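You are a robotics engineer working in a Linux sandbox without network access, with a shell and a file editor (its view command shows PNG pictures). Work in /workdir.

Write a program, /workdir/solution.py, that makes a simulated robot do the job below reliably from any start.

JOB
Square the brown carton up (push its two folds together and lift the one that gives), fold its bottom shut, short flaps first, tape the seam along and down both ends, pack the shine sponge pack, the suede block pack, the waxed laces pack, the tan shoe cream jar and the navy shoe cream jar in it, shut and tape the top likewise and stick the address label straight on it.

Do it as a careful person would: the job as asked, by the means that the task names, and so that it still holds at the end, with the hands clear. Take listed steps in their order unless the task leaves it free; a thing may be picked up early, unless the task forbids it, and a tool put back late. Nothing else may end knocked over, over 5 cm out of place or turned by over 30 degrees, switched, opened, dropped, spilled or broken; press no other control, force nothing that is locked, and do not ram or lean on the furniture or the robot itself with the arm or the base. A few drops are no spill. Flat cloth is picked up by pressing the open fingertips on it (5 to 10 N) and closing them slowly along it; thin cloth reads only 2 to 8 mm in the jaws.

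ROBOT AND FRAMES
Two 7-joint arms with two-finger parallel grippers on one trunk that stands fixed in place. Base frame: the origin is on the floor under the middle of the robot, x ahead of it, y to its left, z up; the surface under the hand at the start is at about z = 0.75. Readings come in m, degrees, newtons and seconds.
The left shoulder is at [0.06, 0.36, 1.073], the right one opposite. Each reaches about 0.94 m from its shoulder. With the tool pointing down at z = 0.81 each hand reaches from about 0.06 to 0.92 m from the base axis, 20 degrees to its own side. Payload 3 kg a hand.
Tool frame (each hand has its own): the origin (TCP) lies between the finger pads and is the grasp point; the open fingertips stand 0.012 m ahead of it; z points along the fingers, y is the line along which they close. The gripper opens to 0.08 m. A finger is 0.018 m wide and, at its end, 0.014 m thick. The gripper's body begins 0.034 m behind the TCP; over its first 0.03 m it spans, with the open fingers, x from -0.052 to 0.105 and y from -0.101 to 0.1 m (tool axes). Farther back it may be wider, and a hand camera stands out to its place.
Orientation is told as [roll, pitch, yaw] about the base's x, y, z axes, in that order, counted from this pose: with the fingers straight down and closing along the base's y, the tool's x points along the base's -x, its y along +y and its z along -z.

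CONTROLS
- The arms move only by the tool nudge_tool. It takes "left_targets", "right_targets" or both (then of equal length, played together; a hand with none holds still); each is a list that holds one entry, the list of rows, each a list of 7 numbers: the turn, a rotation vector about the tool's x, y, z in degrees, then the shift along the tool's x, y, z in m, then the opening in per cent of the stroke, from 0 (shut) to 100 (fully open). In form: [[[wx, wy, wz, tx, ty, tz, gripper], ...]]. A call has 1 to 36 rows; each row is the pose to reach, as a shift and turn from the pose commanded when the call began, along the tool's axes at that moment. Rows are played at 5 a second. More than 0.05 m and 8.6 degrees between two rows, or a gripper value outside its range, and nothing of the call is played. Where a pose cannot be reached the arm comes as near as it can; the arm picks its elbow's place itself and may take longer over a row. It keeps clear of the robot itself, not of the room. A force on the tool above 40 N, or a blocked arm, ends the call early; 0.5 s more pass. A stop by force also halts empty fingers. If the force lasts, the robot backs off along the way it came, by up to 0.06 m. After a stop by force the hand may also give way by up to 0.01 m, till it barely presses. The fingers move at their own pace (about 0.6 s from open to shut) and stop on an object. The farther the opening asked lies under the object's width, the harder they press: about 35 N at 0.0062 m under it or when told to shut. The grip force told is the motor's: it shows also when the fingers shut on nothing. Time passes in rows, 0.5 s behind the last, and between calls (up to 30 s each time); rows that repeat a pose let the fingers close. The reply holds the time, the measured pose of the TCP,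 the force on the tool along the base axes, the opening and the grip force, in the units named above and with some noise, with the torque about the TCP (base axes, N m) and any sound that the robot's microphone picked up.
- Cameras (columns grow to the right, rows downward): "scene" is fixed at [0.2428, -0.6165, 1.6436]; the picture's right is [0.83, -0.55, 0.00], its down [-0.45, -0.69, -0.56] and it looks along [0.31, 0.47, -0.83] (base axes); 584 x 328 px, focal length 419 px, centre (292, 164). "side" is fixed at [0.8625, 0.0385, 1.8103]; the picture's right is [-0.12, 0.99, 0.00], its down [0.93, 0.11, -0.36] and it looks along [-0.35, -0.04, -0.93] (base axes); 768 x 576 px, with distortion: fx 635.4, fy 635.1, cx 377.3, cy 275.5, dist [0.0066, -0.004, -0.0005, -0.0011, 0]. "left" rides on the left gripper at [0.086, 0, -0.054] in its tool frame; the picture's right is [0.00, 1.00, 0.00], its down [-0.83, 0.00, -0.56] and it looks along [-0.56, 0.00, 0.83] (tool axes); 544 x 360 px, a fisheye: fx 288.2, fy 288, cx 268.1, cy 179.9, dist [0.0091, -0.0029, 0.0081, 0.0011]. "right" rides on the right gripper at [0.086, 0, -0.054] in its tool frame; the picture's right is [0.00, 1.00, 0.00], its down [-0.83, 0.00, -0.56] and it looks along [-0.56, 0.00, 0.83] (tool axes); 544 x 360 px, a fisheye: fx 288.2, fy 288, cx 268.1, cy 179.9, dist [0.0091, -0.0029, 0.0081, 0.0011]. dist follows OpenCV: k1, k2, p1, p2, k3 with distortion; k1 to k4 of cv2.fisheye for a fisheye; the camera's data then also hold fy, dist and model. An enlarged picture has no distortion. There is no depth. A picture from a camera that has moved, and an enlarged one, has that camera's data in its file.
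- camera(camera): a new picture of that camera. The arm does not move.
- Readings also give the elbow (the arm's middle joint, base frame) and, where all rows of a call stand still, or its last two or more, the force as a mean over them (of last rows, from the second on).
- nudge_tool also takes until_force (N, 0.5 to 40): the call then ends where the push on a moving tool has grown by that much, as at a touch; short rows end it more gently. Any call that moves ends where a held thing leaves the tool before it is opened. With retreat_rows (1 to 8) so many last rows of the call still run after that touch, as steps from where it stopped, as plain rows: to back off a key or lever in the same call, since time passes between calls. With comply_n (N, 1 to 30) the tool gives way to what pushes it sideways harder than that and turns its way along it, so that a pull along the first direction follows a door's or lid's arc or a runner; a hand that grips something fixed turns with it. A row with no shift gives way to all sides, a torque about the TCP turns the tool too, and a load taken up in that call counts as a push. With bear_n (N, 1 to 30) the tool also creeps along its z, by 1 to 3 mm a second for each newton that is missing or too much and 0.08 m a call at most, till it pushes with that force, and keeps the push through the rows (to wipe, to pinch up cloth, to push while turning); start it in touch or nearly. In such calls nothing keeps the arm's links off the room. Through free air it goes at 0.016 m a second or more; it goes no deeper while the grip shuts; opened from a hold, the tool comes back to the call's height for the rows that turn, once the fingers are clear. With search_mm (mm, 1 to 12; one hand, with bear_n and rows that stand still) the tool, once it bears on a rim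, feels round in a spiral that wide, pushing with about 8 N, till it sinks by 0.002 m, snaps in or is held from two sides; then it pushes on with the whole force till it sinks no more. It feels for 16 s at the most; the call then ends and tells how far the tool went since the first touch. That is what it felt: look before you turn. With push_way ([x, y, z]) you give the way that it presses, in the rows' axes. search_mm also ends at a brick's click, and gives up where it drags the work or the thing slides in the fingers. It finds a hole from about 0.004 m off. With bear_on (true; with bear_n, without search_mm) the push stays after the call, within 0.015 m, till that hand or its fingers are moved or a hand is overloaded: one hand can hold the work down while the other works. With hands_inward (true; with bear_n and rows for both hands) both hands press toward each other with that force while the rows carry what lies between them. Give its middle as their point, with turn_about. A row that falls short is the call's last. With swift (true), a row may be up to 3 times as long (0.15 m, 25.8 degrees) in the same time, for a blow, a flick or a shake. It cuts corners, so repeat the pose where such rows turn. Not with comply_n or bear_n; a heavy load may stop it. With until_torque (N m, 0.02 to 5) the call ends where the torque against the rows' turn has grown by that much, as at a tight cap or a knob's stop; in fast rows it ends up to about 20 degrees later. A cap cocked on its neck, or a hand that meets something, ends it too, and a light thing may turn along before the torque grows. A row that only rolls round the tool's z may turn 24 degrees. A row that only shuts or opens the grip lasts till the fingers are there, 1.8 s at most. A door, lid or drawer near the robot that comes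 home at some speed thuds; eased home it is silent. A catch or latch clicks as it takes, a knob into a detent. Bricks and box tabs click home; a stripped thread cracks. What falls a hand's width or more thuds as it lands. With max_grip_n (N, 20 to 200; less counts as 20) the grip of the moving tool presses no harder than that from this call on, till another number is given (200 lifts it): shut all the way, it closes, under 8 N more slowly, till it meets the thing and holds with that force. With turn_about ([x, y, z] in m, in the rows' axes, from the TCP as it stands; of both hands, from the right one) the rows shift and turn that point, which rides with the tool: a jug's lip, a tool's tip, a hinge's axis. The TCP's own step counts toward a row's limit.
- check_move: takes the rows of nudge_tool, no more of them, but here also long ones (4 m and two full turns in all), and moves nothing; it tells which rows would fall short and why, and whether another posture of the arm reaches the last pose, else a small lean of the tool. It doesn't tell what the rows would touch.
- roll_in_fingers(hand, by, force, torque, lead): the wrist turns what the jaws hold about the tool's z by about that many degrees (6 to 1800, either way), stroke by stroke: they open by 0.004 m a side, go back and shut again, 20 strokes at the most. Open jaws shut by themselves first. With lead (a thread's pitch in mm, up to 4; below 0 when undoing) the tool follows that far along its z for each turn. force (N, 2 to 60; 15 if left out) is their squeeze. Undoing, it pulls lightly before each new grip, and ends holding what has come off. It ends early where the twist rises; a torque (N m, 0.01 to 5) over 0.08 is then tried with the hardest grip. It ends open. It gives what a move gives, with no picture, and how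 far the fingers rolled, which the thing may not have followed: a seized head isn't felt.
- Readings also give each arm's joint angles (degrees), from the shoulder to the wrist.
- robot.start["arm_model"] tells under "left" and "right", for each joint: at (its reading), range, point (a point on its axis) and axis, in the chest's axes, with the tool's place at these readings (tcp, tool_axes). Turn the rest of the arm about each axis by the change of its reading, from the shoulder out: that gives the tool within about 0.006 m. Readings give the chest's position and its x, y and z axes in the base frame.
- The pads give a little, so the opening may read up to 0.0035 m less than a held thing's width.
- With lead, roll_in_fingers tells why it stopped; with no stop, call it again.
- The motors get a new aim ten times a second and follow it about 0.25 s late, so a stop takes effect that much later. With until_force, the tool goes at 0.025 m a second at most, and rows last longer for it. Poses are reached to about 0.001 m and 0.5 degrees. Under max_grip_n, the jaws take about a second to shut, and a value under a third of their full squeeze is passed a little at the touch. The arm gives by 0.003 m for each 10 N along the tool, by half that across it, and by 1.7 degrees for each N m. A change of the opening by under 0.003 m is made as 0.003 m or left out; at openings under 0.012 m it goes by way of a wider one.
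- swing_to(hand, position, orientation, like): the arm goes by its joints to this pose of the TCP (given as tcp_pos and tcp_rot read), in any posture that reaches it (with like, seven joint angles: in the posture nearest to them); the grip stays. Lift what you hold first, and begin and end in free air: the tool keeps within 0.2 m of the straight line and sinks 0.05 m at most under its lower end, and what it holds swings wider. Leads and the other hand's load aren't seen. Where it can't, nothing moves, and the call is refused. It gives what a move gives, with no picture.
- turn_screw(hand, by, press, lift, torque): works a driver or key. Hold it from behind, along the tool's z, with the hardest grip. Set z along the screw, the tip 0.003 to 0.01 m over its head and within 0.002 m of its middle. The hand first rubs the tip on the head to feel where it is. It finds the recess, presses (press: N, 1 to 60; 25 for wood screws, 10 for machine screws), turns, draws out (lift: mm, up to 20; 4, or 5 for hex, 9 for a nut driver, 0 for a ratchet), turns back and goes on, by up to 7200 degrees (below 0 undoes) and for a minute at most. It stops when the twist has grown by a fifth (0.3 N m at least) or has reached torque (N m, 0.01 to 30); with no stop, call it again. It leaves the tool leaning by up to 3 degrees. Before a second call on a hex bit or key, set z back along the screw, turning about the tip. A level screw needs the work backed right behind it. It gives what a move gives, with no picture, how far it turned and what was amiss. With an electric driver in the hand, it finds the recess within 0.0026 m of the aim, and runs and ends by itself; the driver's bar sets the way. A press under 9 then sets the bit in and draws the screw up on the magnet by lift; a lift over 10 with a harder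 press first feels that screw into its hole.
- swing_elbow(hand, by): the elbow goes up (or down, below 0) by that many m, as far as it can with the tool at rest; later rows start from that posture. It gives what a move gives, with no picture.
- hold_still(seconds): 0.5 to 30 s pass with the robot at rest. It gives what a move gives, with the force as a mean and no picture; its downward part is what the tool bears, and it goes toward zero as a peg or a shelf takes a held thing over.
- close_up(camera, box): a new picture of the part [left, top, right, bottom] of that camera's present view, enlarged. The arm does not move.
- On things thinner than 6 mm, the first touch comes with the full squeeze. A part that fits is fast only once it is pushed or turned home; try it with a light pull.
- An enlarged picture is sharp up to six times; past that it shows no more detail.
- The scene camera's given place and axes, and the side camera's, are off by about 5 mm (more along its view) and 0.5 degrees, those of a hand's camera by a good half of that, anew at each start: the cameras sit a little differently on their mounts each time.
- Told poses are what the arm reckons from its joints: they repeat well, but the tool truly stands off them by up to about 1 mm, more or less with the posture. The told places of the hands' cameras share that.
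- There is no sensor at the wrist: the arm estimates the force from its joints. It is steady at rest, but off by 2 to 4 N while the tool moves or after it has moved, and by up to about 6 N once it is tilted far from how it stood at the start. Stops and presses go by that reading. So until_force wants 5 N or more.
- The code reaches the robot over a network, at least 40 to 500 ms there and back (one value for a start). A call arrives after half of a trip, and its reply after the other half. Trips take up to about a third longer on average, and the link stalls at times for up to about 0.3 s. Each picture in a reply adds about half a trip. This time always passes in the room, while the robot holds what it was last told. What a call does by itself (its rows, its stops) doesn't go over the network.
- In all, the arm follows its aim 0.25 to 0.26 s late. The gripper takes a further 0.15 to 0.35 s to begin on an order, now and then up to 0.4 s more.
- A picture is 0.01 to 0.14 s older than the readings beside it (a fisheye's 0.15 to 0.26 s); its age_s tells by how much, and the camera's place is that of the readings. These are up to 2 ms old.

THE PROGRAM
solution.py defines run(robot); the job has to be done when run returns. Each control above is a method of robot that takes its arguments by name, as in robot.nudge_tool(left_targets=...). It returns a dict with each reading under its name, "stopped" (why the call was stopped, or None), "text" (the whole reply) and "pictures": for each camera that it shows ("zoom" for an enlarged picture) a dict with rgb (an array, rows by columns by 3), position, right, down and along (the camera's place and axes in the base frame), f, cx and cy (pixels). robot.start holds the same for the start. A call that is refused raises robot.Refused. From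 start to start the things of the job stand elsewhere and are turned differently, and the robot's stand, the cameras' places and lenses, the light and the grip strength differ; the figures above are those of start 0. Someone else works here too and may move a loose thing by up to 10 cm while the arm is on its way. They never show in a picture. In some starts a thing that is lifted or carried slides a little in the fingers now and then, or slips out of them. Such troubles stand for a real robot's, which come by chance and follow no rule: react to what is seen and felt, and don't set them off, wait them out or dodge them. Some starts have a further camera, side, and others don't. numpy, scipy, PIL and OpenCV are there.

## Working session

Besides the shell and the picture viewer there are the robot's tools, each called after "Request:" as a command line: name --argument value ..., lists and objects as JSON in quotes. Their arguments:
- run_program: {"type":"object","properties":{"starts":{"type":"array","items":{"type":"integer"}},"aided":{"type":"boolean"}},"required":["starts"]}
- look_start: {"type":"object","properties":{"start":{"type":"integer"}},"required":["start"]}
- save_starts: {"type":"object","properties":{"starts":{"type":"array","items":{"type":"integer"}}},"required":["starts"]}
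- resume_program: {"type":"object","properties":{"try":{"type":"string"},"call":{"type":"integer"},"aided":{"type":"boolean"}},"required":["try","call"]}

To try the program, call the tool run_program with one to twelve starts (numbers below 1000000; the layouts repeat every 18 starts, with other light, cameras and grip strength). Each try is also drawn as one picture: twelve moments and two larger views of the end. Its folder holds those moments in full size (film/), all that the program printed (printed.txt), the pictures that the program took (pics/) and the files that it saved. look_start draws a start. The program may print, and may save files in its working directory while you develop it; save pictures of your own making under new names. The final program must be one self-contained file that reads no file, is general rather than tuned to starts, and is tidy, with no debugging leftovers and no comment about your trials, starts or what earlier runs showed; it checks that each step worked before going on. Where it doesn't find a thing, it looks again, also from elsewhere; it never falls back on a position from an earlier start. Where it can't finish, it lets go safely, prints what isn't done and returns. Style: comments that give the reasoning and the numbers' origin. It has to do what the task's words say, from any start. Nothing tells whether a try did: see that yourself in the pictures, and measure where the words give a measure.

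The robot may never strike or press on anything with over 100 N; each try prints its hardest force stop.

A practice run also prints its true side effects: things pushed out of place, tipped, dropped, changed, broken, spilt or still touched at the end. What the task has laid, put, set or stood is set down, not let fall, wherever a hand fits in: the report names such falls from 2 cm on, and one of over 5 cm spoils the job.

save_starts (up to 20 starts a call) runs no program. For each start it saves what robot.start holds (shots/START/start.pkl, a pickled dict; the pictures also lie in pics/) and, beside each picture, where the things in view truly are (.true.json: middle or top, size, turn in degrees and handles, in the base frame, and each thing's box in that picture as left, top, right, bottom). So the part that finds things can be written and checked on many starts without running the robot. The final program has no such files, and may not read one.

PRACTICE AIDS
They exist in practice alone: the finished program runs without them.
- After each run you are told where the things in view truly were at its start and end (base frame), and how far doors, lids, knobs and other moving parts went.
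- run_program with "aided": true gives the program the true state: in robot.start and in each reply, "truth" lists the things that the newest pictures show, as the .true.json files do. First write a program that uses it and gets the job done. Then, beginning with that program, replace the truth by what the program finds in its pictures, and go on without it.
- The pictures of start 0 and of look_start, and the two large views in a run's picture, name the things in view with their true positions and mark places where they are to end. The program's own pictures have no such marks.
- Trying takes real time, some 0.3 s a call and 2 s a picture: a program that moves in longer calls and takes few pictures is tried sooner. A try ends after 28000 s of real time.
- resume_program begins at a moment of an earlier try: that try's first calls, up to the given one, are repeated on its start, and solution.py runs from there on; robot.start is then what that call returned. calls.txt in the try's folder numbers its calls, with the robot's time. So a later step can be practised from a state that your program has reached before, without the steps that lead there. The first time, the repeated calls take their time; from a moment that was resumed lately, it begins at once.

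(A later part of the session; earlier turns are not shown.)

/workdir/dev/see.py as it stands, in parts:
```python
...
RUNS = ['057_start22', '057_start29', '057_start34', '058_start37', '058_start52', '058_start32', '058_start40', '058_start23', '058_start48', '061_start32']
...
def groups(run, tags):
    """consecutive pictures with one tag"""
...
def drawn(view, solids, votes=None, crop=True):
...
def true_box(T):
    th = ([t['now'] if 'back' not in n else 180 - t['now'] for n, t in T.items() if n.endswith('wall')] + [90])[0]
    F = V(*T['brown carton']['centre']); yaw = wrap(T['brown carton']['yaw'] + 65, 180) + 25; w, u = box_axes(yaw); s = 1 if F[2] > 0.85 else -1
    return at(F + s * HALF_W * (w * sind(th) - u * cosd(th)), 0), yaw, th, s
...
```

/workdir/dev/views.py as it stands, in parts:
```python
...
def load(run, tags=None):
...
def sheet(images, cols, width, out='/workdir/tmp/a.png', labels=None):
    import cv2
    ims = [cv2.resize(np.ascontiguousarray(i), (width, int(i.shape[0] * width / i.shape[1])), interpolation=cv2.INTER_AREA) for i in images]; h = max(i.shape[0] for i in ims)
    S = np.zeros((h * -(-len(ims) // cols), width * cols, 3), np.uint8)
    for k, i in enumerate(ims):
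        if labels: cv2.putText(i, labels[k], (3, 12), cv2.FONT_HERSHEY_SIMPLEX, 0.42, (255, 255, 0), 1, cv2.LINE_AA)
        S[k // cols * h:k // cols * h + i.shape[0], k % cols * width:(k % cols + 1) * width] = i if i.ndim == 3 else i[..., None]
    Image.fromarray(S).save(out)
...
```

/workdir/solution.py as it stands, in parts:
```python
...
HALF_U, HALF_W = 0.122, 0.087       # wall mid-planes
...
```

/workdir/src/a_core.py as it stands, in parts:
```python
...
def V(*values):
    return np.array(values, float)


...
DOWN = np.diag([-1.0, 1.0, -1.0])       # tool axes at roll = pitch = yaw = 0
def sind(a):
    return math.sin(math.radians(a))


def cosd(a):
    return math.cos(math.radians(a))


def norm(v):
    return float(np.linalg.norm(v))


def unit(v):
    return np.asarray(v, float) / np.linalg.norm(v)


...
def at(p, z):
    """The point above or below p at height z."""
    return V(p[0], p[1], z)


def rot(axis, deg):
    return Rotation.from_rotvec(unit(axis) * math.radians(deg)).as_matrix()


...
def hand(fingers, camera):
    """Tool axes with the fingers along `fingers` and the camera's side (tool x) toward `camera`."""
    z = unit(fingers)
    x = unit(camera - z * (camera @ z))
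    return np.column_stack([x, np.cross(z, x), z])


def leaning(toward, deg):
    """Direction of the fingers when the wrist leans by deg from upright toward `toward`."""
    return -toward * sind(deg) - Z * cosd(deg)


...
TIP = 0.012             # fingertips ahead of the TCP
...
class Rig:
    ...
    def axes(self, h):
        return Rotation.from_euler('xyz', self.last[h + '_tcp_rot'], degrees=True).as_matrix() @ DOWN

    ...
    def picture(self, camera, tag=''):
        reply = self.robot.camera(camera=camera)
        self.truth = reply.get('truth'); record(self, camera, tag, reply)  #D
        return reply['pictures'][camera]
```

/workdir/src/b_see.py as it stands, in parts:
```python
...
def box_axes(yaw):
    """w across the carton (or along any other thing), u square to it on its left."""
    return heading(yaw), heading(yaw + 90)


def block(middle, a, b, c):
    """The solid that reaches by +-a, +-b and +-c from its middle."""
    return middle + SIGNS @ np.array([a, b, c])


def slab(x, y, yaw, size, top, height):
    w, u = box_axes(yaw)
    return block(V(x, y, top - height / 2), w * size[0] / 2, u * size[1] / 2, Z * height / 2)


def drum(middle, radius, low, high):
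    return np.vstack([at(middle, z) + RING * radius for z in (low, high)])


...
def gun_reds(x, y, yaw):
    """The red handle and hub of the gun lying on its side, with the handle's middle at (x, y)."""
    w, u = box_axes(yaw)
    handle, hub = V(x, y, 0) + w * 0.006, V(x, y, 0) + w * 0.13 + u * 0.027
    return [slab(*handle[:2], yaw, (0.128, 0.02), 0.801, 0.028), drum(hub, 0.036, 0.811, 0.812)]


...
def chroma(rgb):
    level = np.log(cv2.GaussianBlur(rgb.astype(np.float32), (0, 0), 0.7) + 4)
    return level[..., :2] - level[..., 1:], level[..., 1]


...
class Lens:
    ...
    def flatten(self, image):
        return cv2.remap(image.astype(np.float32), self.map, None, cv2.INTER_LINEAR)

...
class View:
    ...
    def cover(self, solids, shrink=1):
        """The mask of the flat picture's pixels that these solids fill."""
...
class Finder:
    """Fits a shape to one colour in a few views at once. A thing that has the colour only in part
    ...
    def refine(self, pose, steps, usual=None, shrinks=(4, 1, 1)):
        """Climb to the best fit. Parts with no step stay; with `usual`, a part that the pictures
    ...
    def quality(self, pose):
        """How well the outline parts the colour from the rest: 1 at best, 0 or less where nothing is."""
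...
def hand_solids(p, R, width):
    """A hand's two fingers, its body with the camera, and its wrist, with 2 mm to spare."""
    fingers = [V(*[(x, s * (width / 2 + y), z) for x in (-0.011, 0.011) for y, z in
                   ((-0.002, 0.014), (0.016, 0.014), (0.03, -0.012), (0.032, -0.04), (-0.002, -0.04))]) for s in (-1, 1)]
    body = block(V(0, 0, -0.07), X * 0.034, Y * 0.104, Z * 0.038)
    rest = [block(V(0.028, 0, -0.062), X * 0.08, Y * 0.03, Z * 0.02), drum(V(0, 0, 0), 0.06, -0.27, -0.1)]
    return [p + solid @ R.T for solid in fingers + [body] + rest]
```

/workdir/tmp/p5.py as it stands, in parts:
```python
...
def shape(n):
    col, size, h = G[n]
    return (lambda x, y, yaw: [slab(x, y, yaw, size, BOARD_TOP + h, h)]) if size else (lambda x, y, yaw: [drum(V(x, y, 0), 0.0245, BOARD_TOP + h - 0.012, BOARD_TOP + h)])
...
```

View /workdir/tmp/a.png

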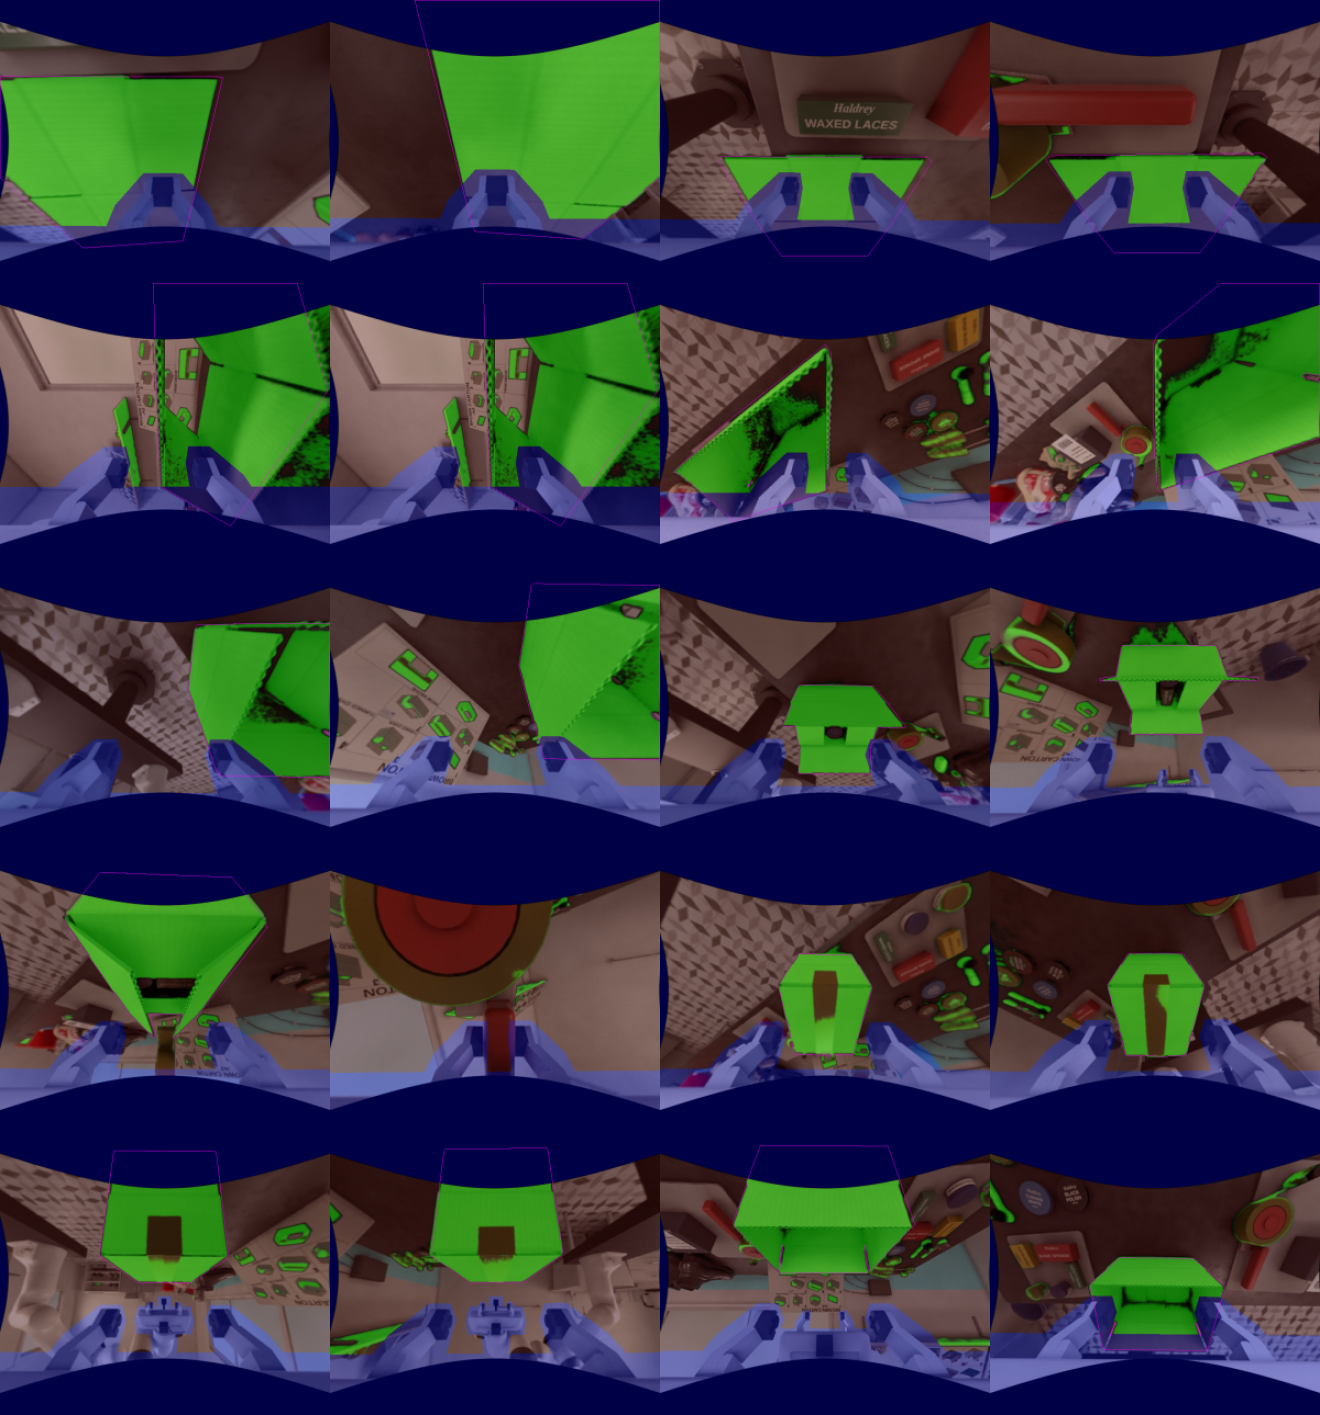

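```bash
cd /workdir; cat > tmp/p9.py <<'E'
import sys; sys.path.insert(0, '/workdir/dev')
from see import *
from functools import partial
np.set_printoptions(suppress=True, linewidth=200, precision=2)
def tone(v, solid):
    m = v.cover([solid]) * (1 - v.cover(v.hiding)) * (v.lens.weight > 0)
    t = chroma(v.picture['rgb'])[0] - v.lens.cast
    return np.median(v.lens.flatten(np.linalg.norm(t, axis=-1))[m > 0]) if m.sum() > 30 else np.nan
def contrast(vs, c, yaw, top):
    w, u = box_axes(yaw); out = []
    patches = [(at(c + u * a, top), u * 0.02, Z) for a in (-0.09, -0.03, 0.03, 0.09)] + [(at(c + s * u * (HALF_U + 0.002), top - 0.022), Z * 0.012, s * u) for s in (-1, 1)]
    for mid, half, n in patches:
        d = [tone(v, block(mid, half, w * 0.01, n * 0)) - np.mean([tone(v, block(mid + k * w * 0.05, half, w * 0.01, n * 0)) for k in (-1, 1)]) for v in vs if unit(v.origin - mid) @ n > 0.2]
        out.append(np.nanmax(d + [-1]))
    return V(*out)
for r in RUNS:
    for tag, vs, T in groups(r, ('hover turn', 'tape end', 'top end', 'tape1', 'top1', 'short')):
        c, yaw, th, s = true_box(T); print(r, f'{tag:10s}', len(vs), contrast(vs, c, yaw, LID_FILLED if 'top' in tag else LID_UPTURNED))
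E
python3 tmp/p9.py 2>&1 | sort -k2,3 -s | cut -c1-100
```

```text
058_start52 hover turn 2 [0.23 0.4  0.42 0.36 0.79 0.52]
058_start32 hover turn 2 [0.27 0.46 0.44 0.36 0.84 0.49]
058_start40 hover turn 2 [0.12 0.41 0.36 0.45 0.76 0.71]
058_start23 hover turn 2 [0.14 0.43 0.39 0.41 0.79 0.69]
058_start48 hover turn 2 [0.07 0.39 0.38 0.4  0.79 0.48]
057_start22 short      2 [ 0.02  0.05 -0.02  0.01 -1.    0.  ]
057_start29 short      2 [ 0.02  0.06  0.02  0.03 -1.    0.  ]
057_start34 short      2 [ 0.02  0.03 -0.03  0.02 -1.    0.  ]
058_start52 short      2 [ 0.01  0.05 -0.01  0.01 -1.    0.  ]
058_start32 short      2 [ 0.    0.1  -0.01 -0.   -1.   -0.  ]
058_start40 short      2 [ 0.01  0.07  0.11  0.01 -1.    0.  ]
058_start23 short      2 [ 0.    0.06  0.16 -0.   -1.    0.  ]
058_start48 short      2 [ 0.02  0.03  0.12  0.01 -1.    0.  ]
057_start22 tape end   2 [0.4  0.36 0.3  0.34 0.67 0.58]
057_start29 tape end   2 [0.37 0.33 0.29 0.35 0.8  0.51]
057_start34 tape end   2 [0.38 0.35 0.31 0.27 0.78 0.6 ]
058_start52 tape end   2 [0.34 0.31 0.28 0.37 0.78 0.55]
058_start32 tape end   2 [0.38 0.32 0.26 0.23 0.84 0.53]
058_start40 tape end   2 [0.37 0.33 0.27 0.36 0.63 0.52]
058_start23 tape end   2 [0.36 0.3  0.24 0.34 0.64 0.5 ]
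058_start48 tape end   2 [0.33 0.29 0.25 0.37 0.8  0.46]
057_start22 tape1      2 [ 0.4   0.46  0.52  0.54 -1.    0.71]
057_start29 tape1      2 [ 0.4   0.46  0.53  0.55 -1.    0.54]
057_start34 tape1      2 [ 0.29  0.35  0.45  0.49 -1.    0.6 ]
058_start52 tape1      2 [ 0.4   0.46  0.52  0.53 -1.    0.54]
058_start32 tape1      2 [ 0.41  0.46  0.53  0.54 -1.    0.52]
058_start40 tape1      2 [ 0.43  0.47  0.54  0.57 -1.    0.71]
058_start23 tape1      2 [ 0.42  0.46  0.53  0.57 -1.    0.67]
058_start48 tape1      2 [ 0.47  0.53  0.58  0.58 -1.    0.48]
057_start22 top end    2 [0.38 0.34 0.26 0.35 0.77 0.71]
057_start29 top end    2 [0.37 0.33 0.26 0.35 0.84 0.53]
061_start32 top end    2 [0.39 0.34 0.25 0.29 0.87 0.54]
057_start22 top1       2 [ 0.4   0.45  0.52  0.55 -1.    0.75]
057_start29 top1       2 [ 0.4   0.44  0.52  0.55 -1.    0.51]
061_start32 top1       2 [ 0.43  0.47  0.52  0.54 -1.    0.5 ]
```

```bash
cd /workdir; python3 - <<'E'
import sys; sys.path.insert(0,'dev')
import views as VW
V=VW.load('runs/061_start32',('p above','p in','g hover','g held','g held2','l front','l held','l above','laid'))+VW.load('runs/058_start40',('gs hover','g held'))
VW.sheet([v['rgb'] for v in V if v['camera'] in('left','right')],5,320,labels=[v['tag'] for v in V if v['camera'] in('left','right')])
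E
```

```text
(no output)
```

View /workdir/tmp/a.png

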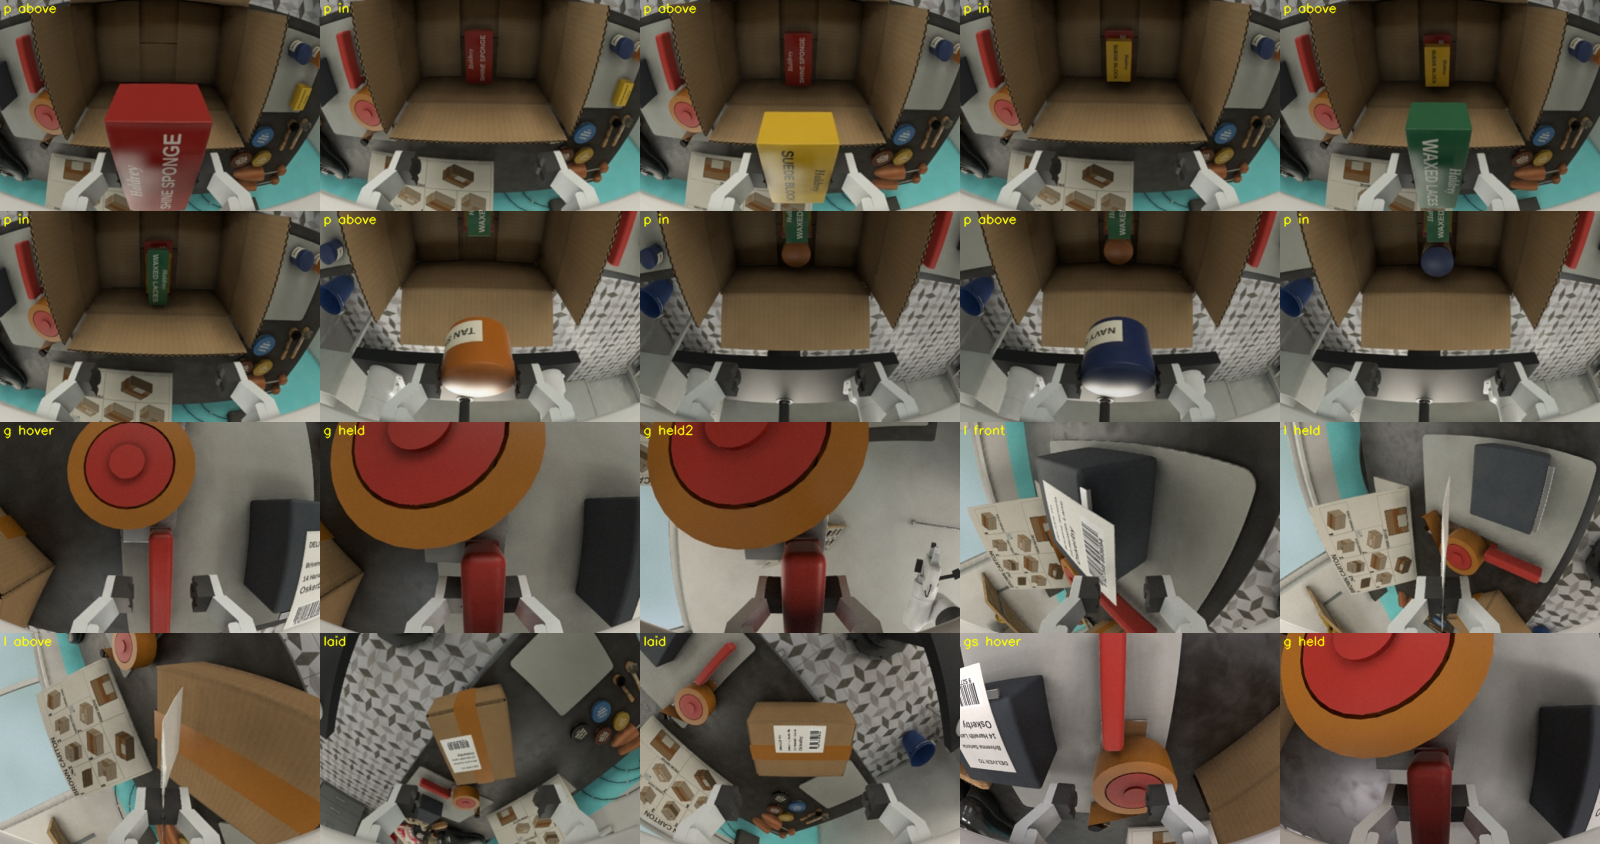

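```bash
cd /workdir; cat > tmp/p10.py <<'E'
import sys; sys.path.insert(0, '/workdir/dev')
from see import *
np.set_printoptions(suppress=True, linewidth=200, precision=1)
G = {'shine sponge pack': ('red', (0.1, 0.048), 0.036), 'suede block pack': ('yellow', (0.07, 0.04), 0.026), 'waxed laces pack': ('green', (0.09, 0.03), 0.022), 'tan shoe cream jar': ('tan', None, 0.04), 'navy shoe cream jar': ('navy', None, 0.04)}
def tool(P):
    A = np.column_stack([P['right'], P['down'], P['along']]); C = np.column_stack([Y, V(-cosd(34), 0, -sind(34)), V(-sind(34), 0, cosd(34))]); R = A @ C.T
    S = P.get('state'); h = P['camera']
    if S: return V(*S[h + '_tcp_pos']), Rotation.from_euler('xyz', S[h + '_tcp_rot'], degrees=True).as_matrix() @ DOWN
    return P['position'] - R @ V(0.086, 0, -0.054), R
def carried(solids, P, Rg, p, R):
    return lambda dx, dz, pitch: [p + ((s - P) @ Rg @ rot(Y, pitch).T + V(dx, 0, dz)) @ R.T for s in solids]
ims = []
for r in RUNS:
    k = 0
    for tag, vs, T in groups(r, ('p above', 'g held', 'g held2', 'hover tape')):
        v = vs[-1]; p, R = tool(v.picture)
        if tag == 'p above':
            n = list(G)[k]; k += 1; col, size, h = G[n]; jar = size is None
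            if not v.picture.get('state'): v.hiding = hand_solids(p, R, (size or (0, 0.049))[1])[:3]
            Rg = hand(leaning(X, 7 * jar), X); P = at(X * (0.003 if jar else 0.005), 0.759 + h + TIP - (0.01 if jar else 0.016))
            S = [drum(V(0, 0, 0), 0.0245, BOARD_TOP + h - 0.012, BOARD_TOP + h)] if jar else [slab(0, 0, 0, size, BOARD_TOP + h, h)]
            F = Finder([v], col, carried(S, P, Rg, p, R), carried([drum(V(0, 0, 0), 0.0245, BOARD_TOP, BOARD_TOP + h)], P, Rg, p, R) if jar else None)
        else:
            n = 'gun'; P = V(0.042, 0, 0.791); Rg = hand(X * sind(27) - Z * cosd(27), X)
            if not v.picture.get('state'): v.hiding = hand_solids(p, R, 0.022)[:3]
            F = Finder([v], 'red', carried(gun_reds(0, 0, 0), P, Rg, p, R))
        q = F.refine((0.004, -0.003, 5), (0.004, 0.004, 5)); q2 = F.refine((0.004, 0, 5), (0.004, 0.004, 5), V(np.nan, 0, 0))
        print(r, f'{tag:10s} {n[:5]:5s}', q * V(1000, 1000, 1), q2 * V(1000, 1000, 1), round(F.quality(q), 2), (v.axes.T @ (p - v.origin) * 1000))
        if r in ('061_start32', '057_start22'): ims.append(cv2.resize(drawn(v, F.shape(*q), F.maps[1][0]), (240, 240)))
VW.sheet(ims, 7, 200)
E
python3 tmp/p10.py 2>&1 | sort -k2,4 -s | cut -c1-120
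```

```text
057_start22 g held     gun   [ 1.2 -0.2 -0.3] [0.8 2.2 1.4] 0.59 [ 0.7 40.1 90.8]
057_start22 g held     gun   [ 1.6 -2.1  0.2] [0.8 2.1 3.3] 0.61 [ 0.7 40.1 90.8]
057_start29 g held     gun   [ 0.1  2.8 -1. ] [-0.2  4.7  0.6] 0.49 [-2.2 40.  90.9]
057_start29 g held     gun   [-0.9  6.1  0.9] [-0.5  4.5 -0.1] 0.54 [-2.2 40.  90.9]
057_start34 g held     gun   [ 1.2 -0.8  3. ] [ 1.1 -0.   3.3] 0.64 [-4.  40.4 99.4]
058_start52 g held     gun   [ 0.3 -2.  -0.3] [ 0.3 -1.8 -0.1] 0.64 [ 0.4 36.2 97.8]
058_start32 g held     gun   [-2.2  2.7 -1.9] [-2.7  5.1 -0.1] 0.44 [ 1.5 39.6 88.8]
058_start40 g held     gun   [-2.9 -0.1  2.3] [-3.1  0.7  2.8] 0.57 [-4.2 36.2 91.3]
058_start23 g held     gun   [-3.3  0.6  2.2] [-3.7  2.   3.2] 0.56 [-2.8 40.8 91.8]
058_start48 g held     gun   [-1.5  1.   1.4] [-1.8  2.7  2.6] 0.61 [ 1.7 38.5 91.1]
061_start32 g held     gun   [-3.2  5.7  2. ] [-3.2  4.5  1.2] 0.55 [ 1.8 39.5 89.3]
057_start22 g held2    gun   [0.7 2.8 1.9] [0.7 2.7 1.7] 0.62 [ 0.7 40.1 90.8]
057_start22 g held2    gun   [1.1 0.9 1.5] [0.7 2.9 2.9] 0.59 [ 0.7 40.1 90.8]
057_start29 g held2    gun   [ 3.5 -0.7 -1.9] [ 3.7 -0.8 -2.1] 0.44 [-2.2 40.  90.9]
057_start29 g held2    gun   [ 4.1  0.3 -3. ] [ 4.1  0.1 -2.9] 0.45 [-2.2 40.  90.9]
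057_start34 g held2    gun   [0.5 1.4 3.3] [0.4 1.3 3. ] 0.68 [-4.  40.4 99.4]
058_start52 g held2    gun   [0.5 1.  0.4] [0.2 3.7 2.3] 0.41 [-0.7 37.6 99.2]
058_start32 g held2    gun   [-0.2  5.5  4. ] [-0.   5.1  3.5] 0.56 [ 2.4 40.3 91.1]
058_start40 g held2    gun   [-0.8  0.7  1.6] [-1.   1.8  2.3] 0.35 [-5.8 38.4 93.8]
058_start23 g held2    gun   [-1.   0.1  1.4] [-1.4  1.4  2.2] 0.51 [-2.6 42.4 92.9]
058_start48 g held2    gun   [2.1 2.3 1. ] [1.7 3.6 1.9] 0.42 [-0.2 41.7 93.8]
061_start32 g held2    gun   [ 1.  -1.9 -0.6] [0.2 1.2 1.6] 0.53 [ 2.7 40.6 91.2]
058_start52 hover tape gun   [0.4 3.8 3.1] [0.7 3.7 3.3] 0.52 [-0.2 37.8 99. ]
058_start32 hover tape gun   [ 0.5  1.2 -0.4] [0.2 3.  0.8] 0.53 [ 3.3 40.5 91.4]
058_start40 hover tape gun   [-0.8  2.2  3.2] [-0.6  1.5  2.7] 0.45 [-5.1 38.6 93.5]
058_start23 hover tape gun   [-0.6 -0.8  2.4] [-0.6 -0.9  2.3] 0.55 [-1.8 42.  93.3]
058_start48 hover tape gun   [ 2.4 -0.9 -1.2] [1.7 3.2 1.9] 0.54 [ 0.9 41.7 93.6]
061_start32 hover tape gun   [ 1.3 -3.2 -3.8] [-0.2  3.5  1.1] 0.54 [ 2.7 41.3 90.7]
061_start32 p above    navy  [-17.3  26.8   7.3] [-12.   21.6   9.1] 0.31 [ 0.4 43.6 96.5]
061_start32 p above    shine [-5.3 21.5 30.4] [-4.5 18.6 28.6] 0.37 [ 1.3 43.7 96.5]
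061_start32 p above    suede [ 0.9 13.9 31.6] [ 0.8 12.7 29.2] 0.47 [ 0.7 43.6 96.8]
061_start32 p above    tan s [-16.   26.3  11.3] [-11.7  22.1  11.4] 0.3 [ 0.4 43.7 96. ]
061_start32 p above    waxed [-0.7 20.6 27.5] [-0.1 19.1 26.7] 0.51 [ 0.6 44.  96.4]
```

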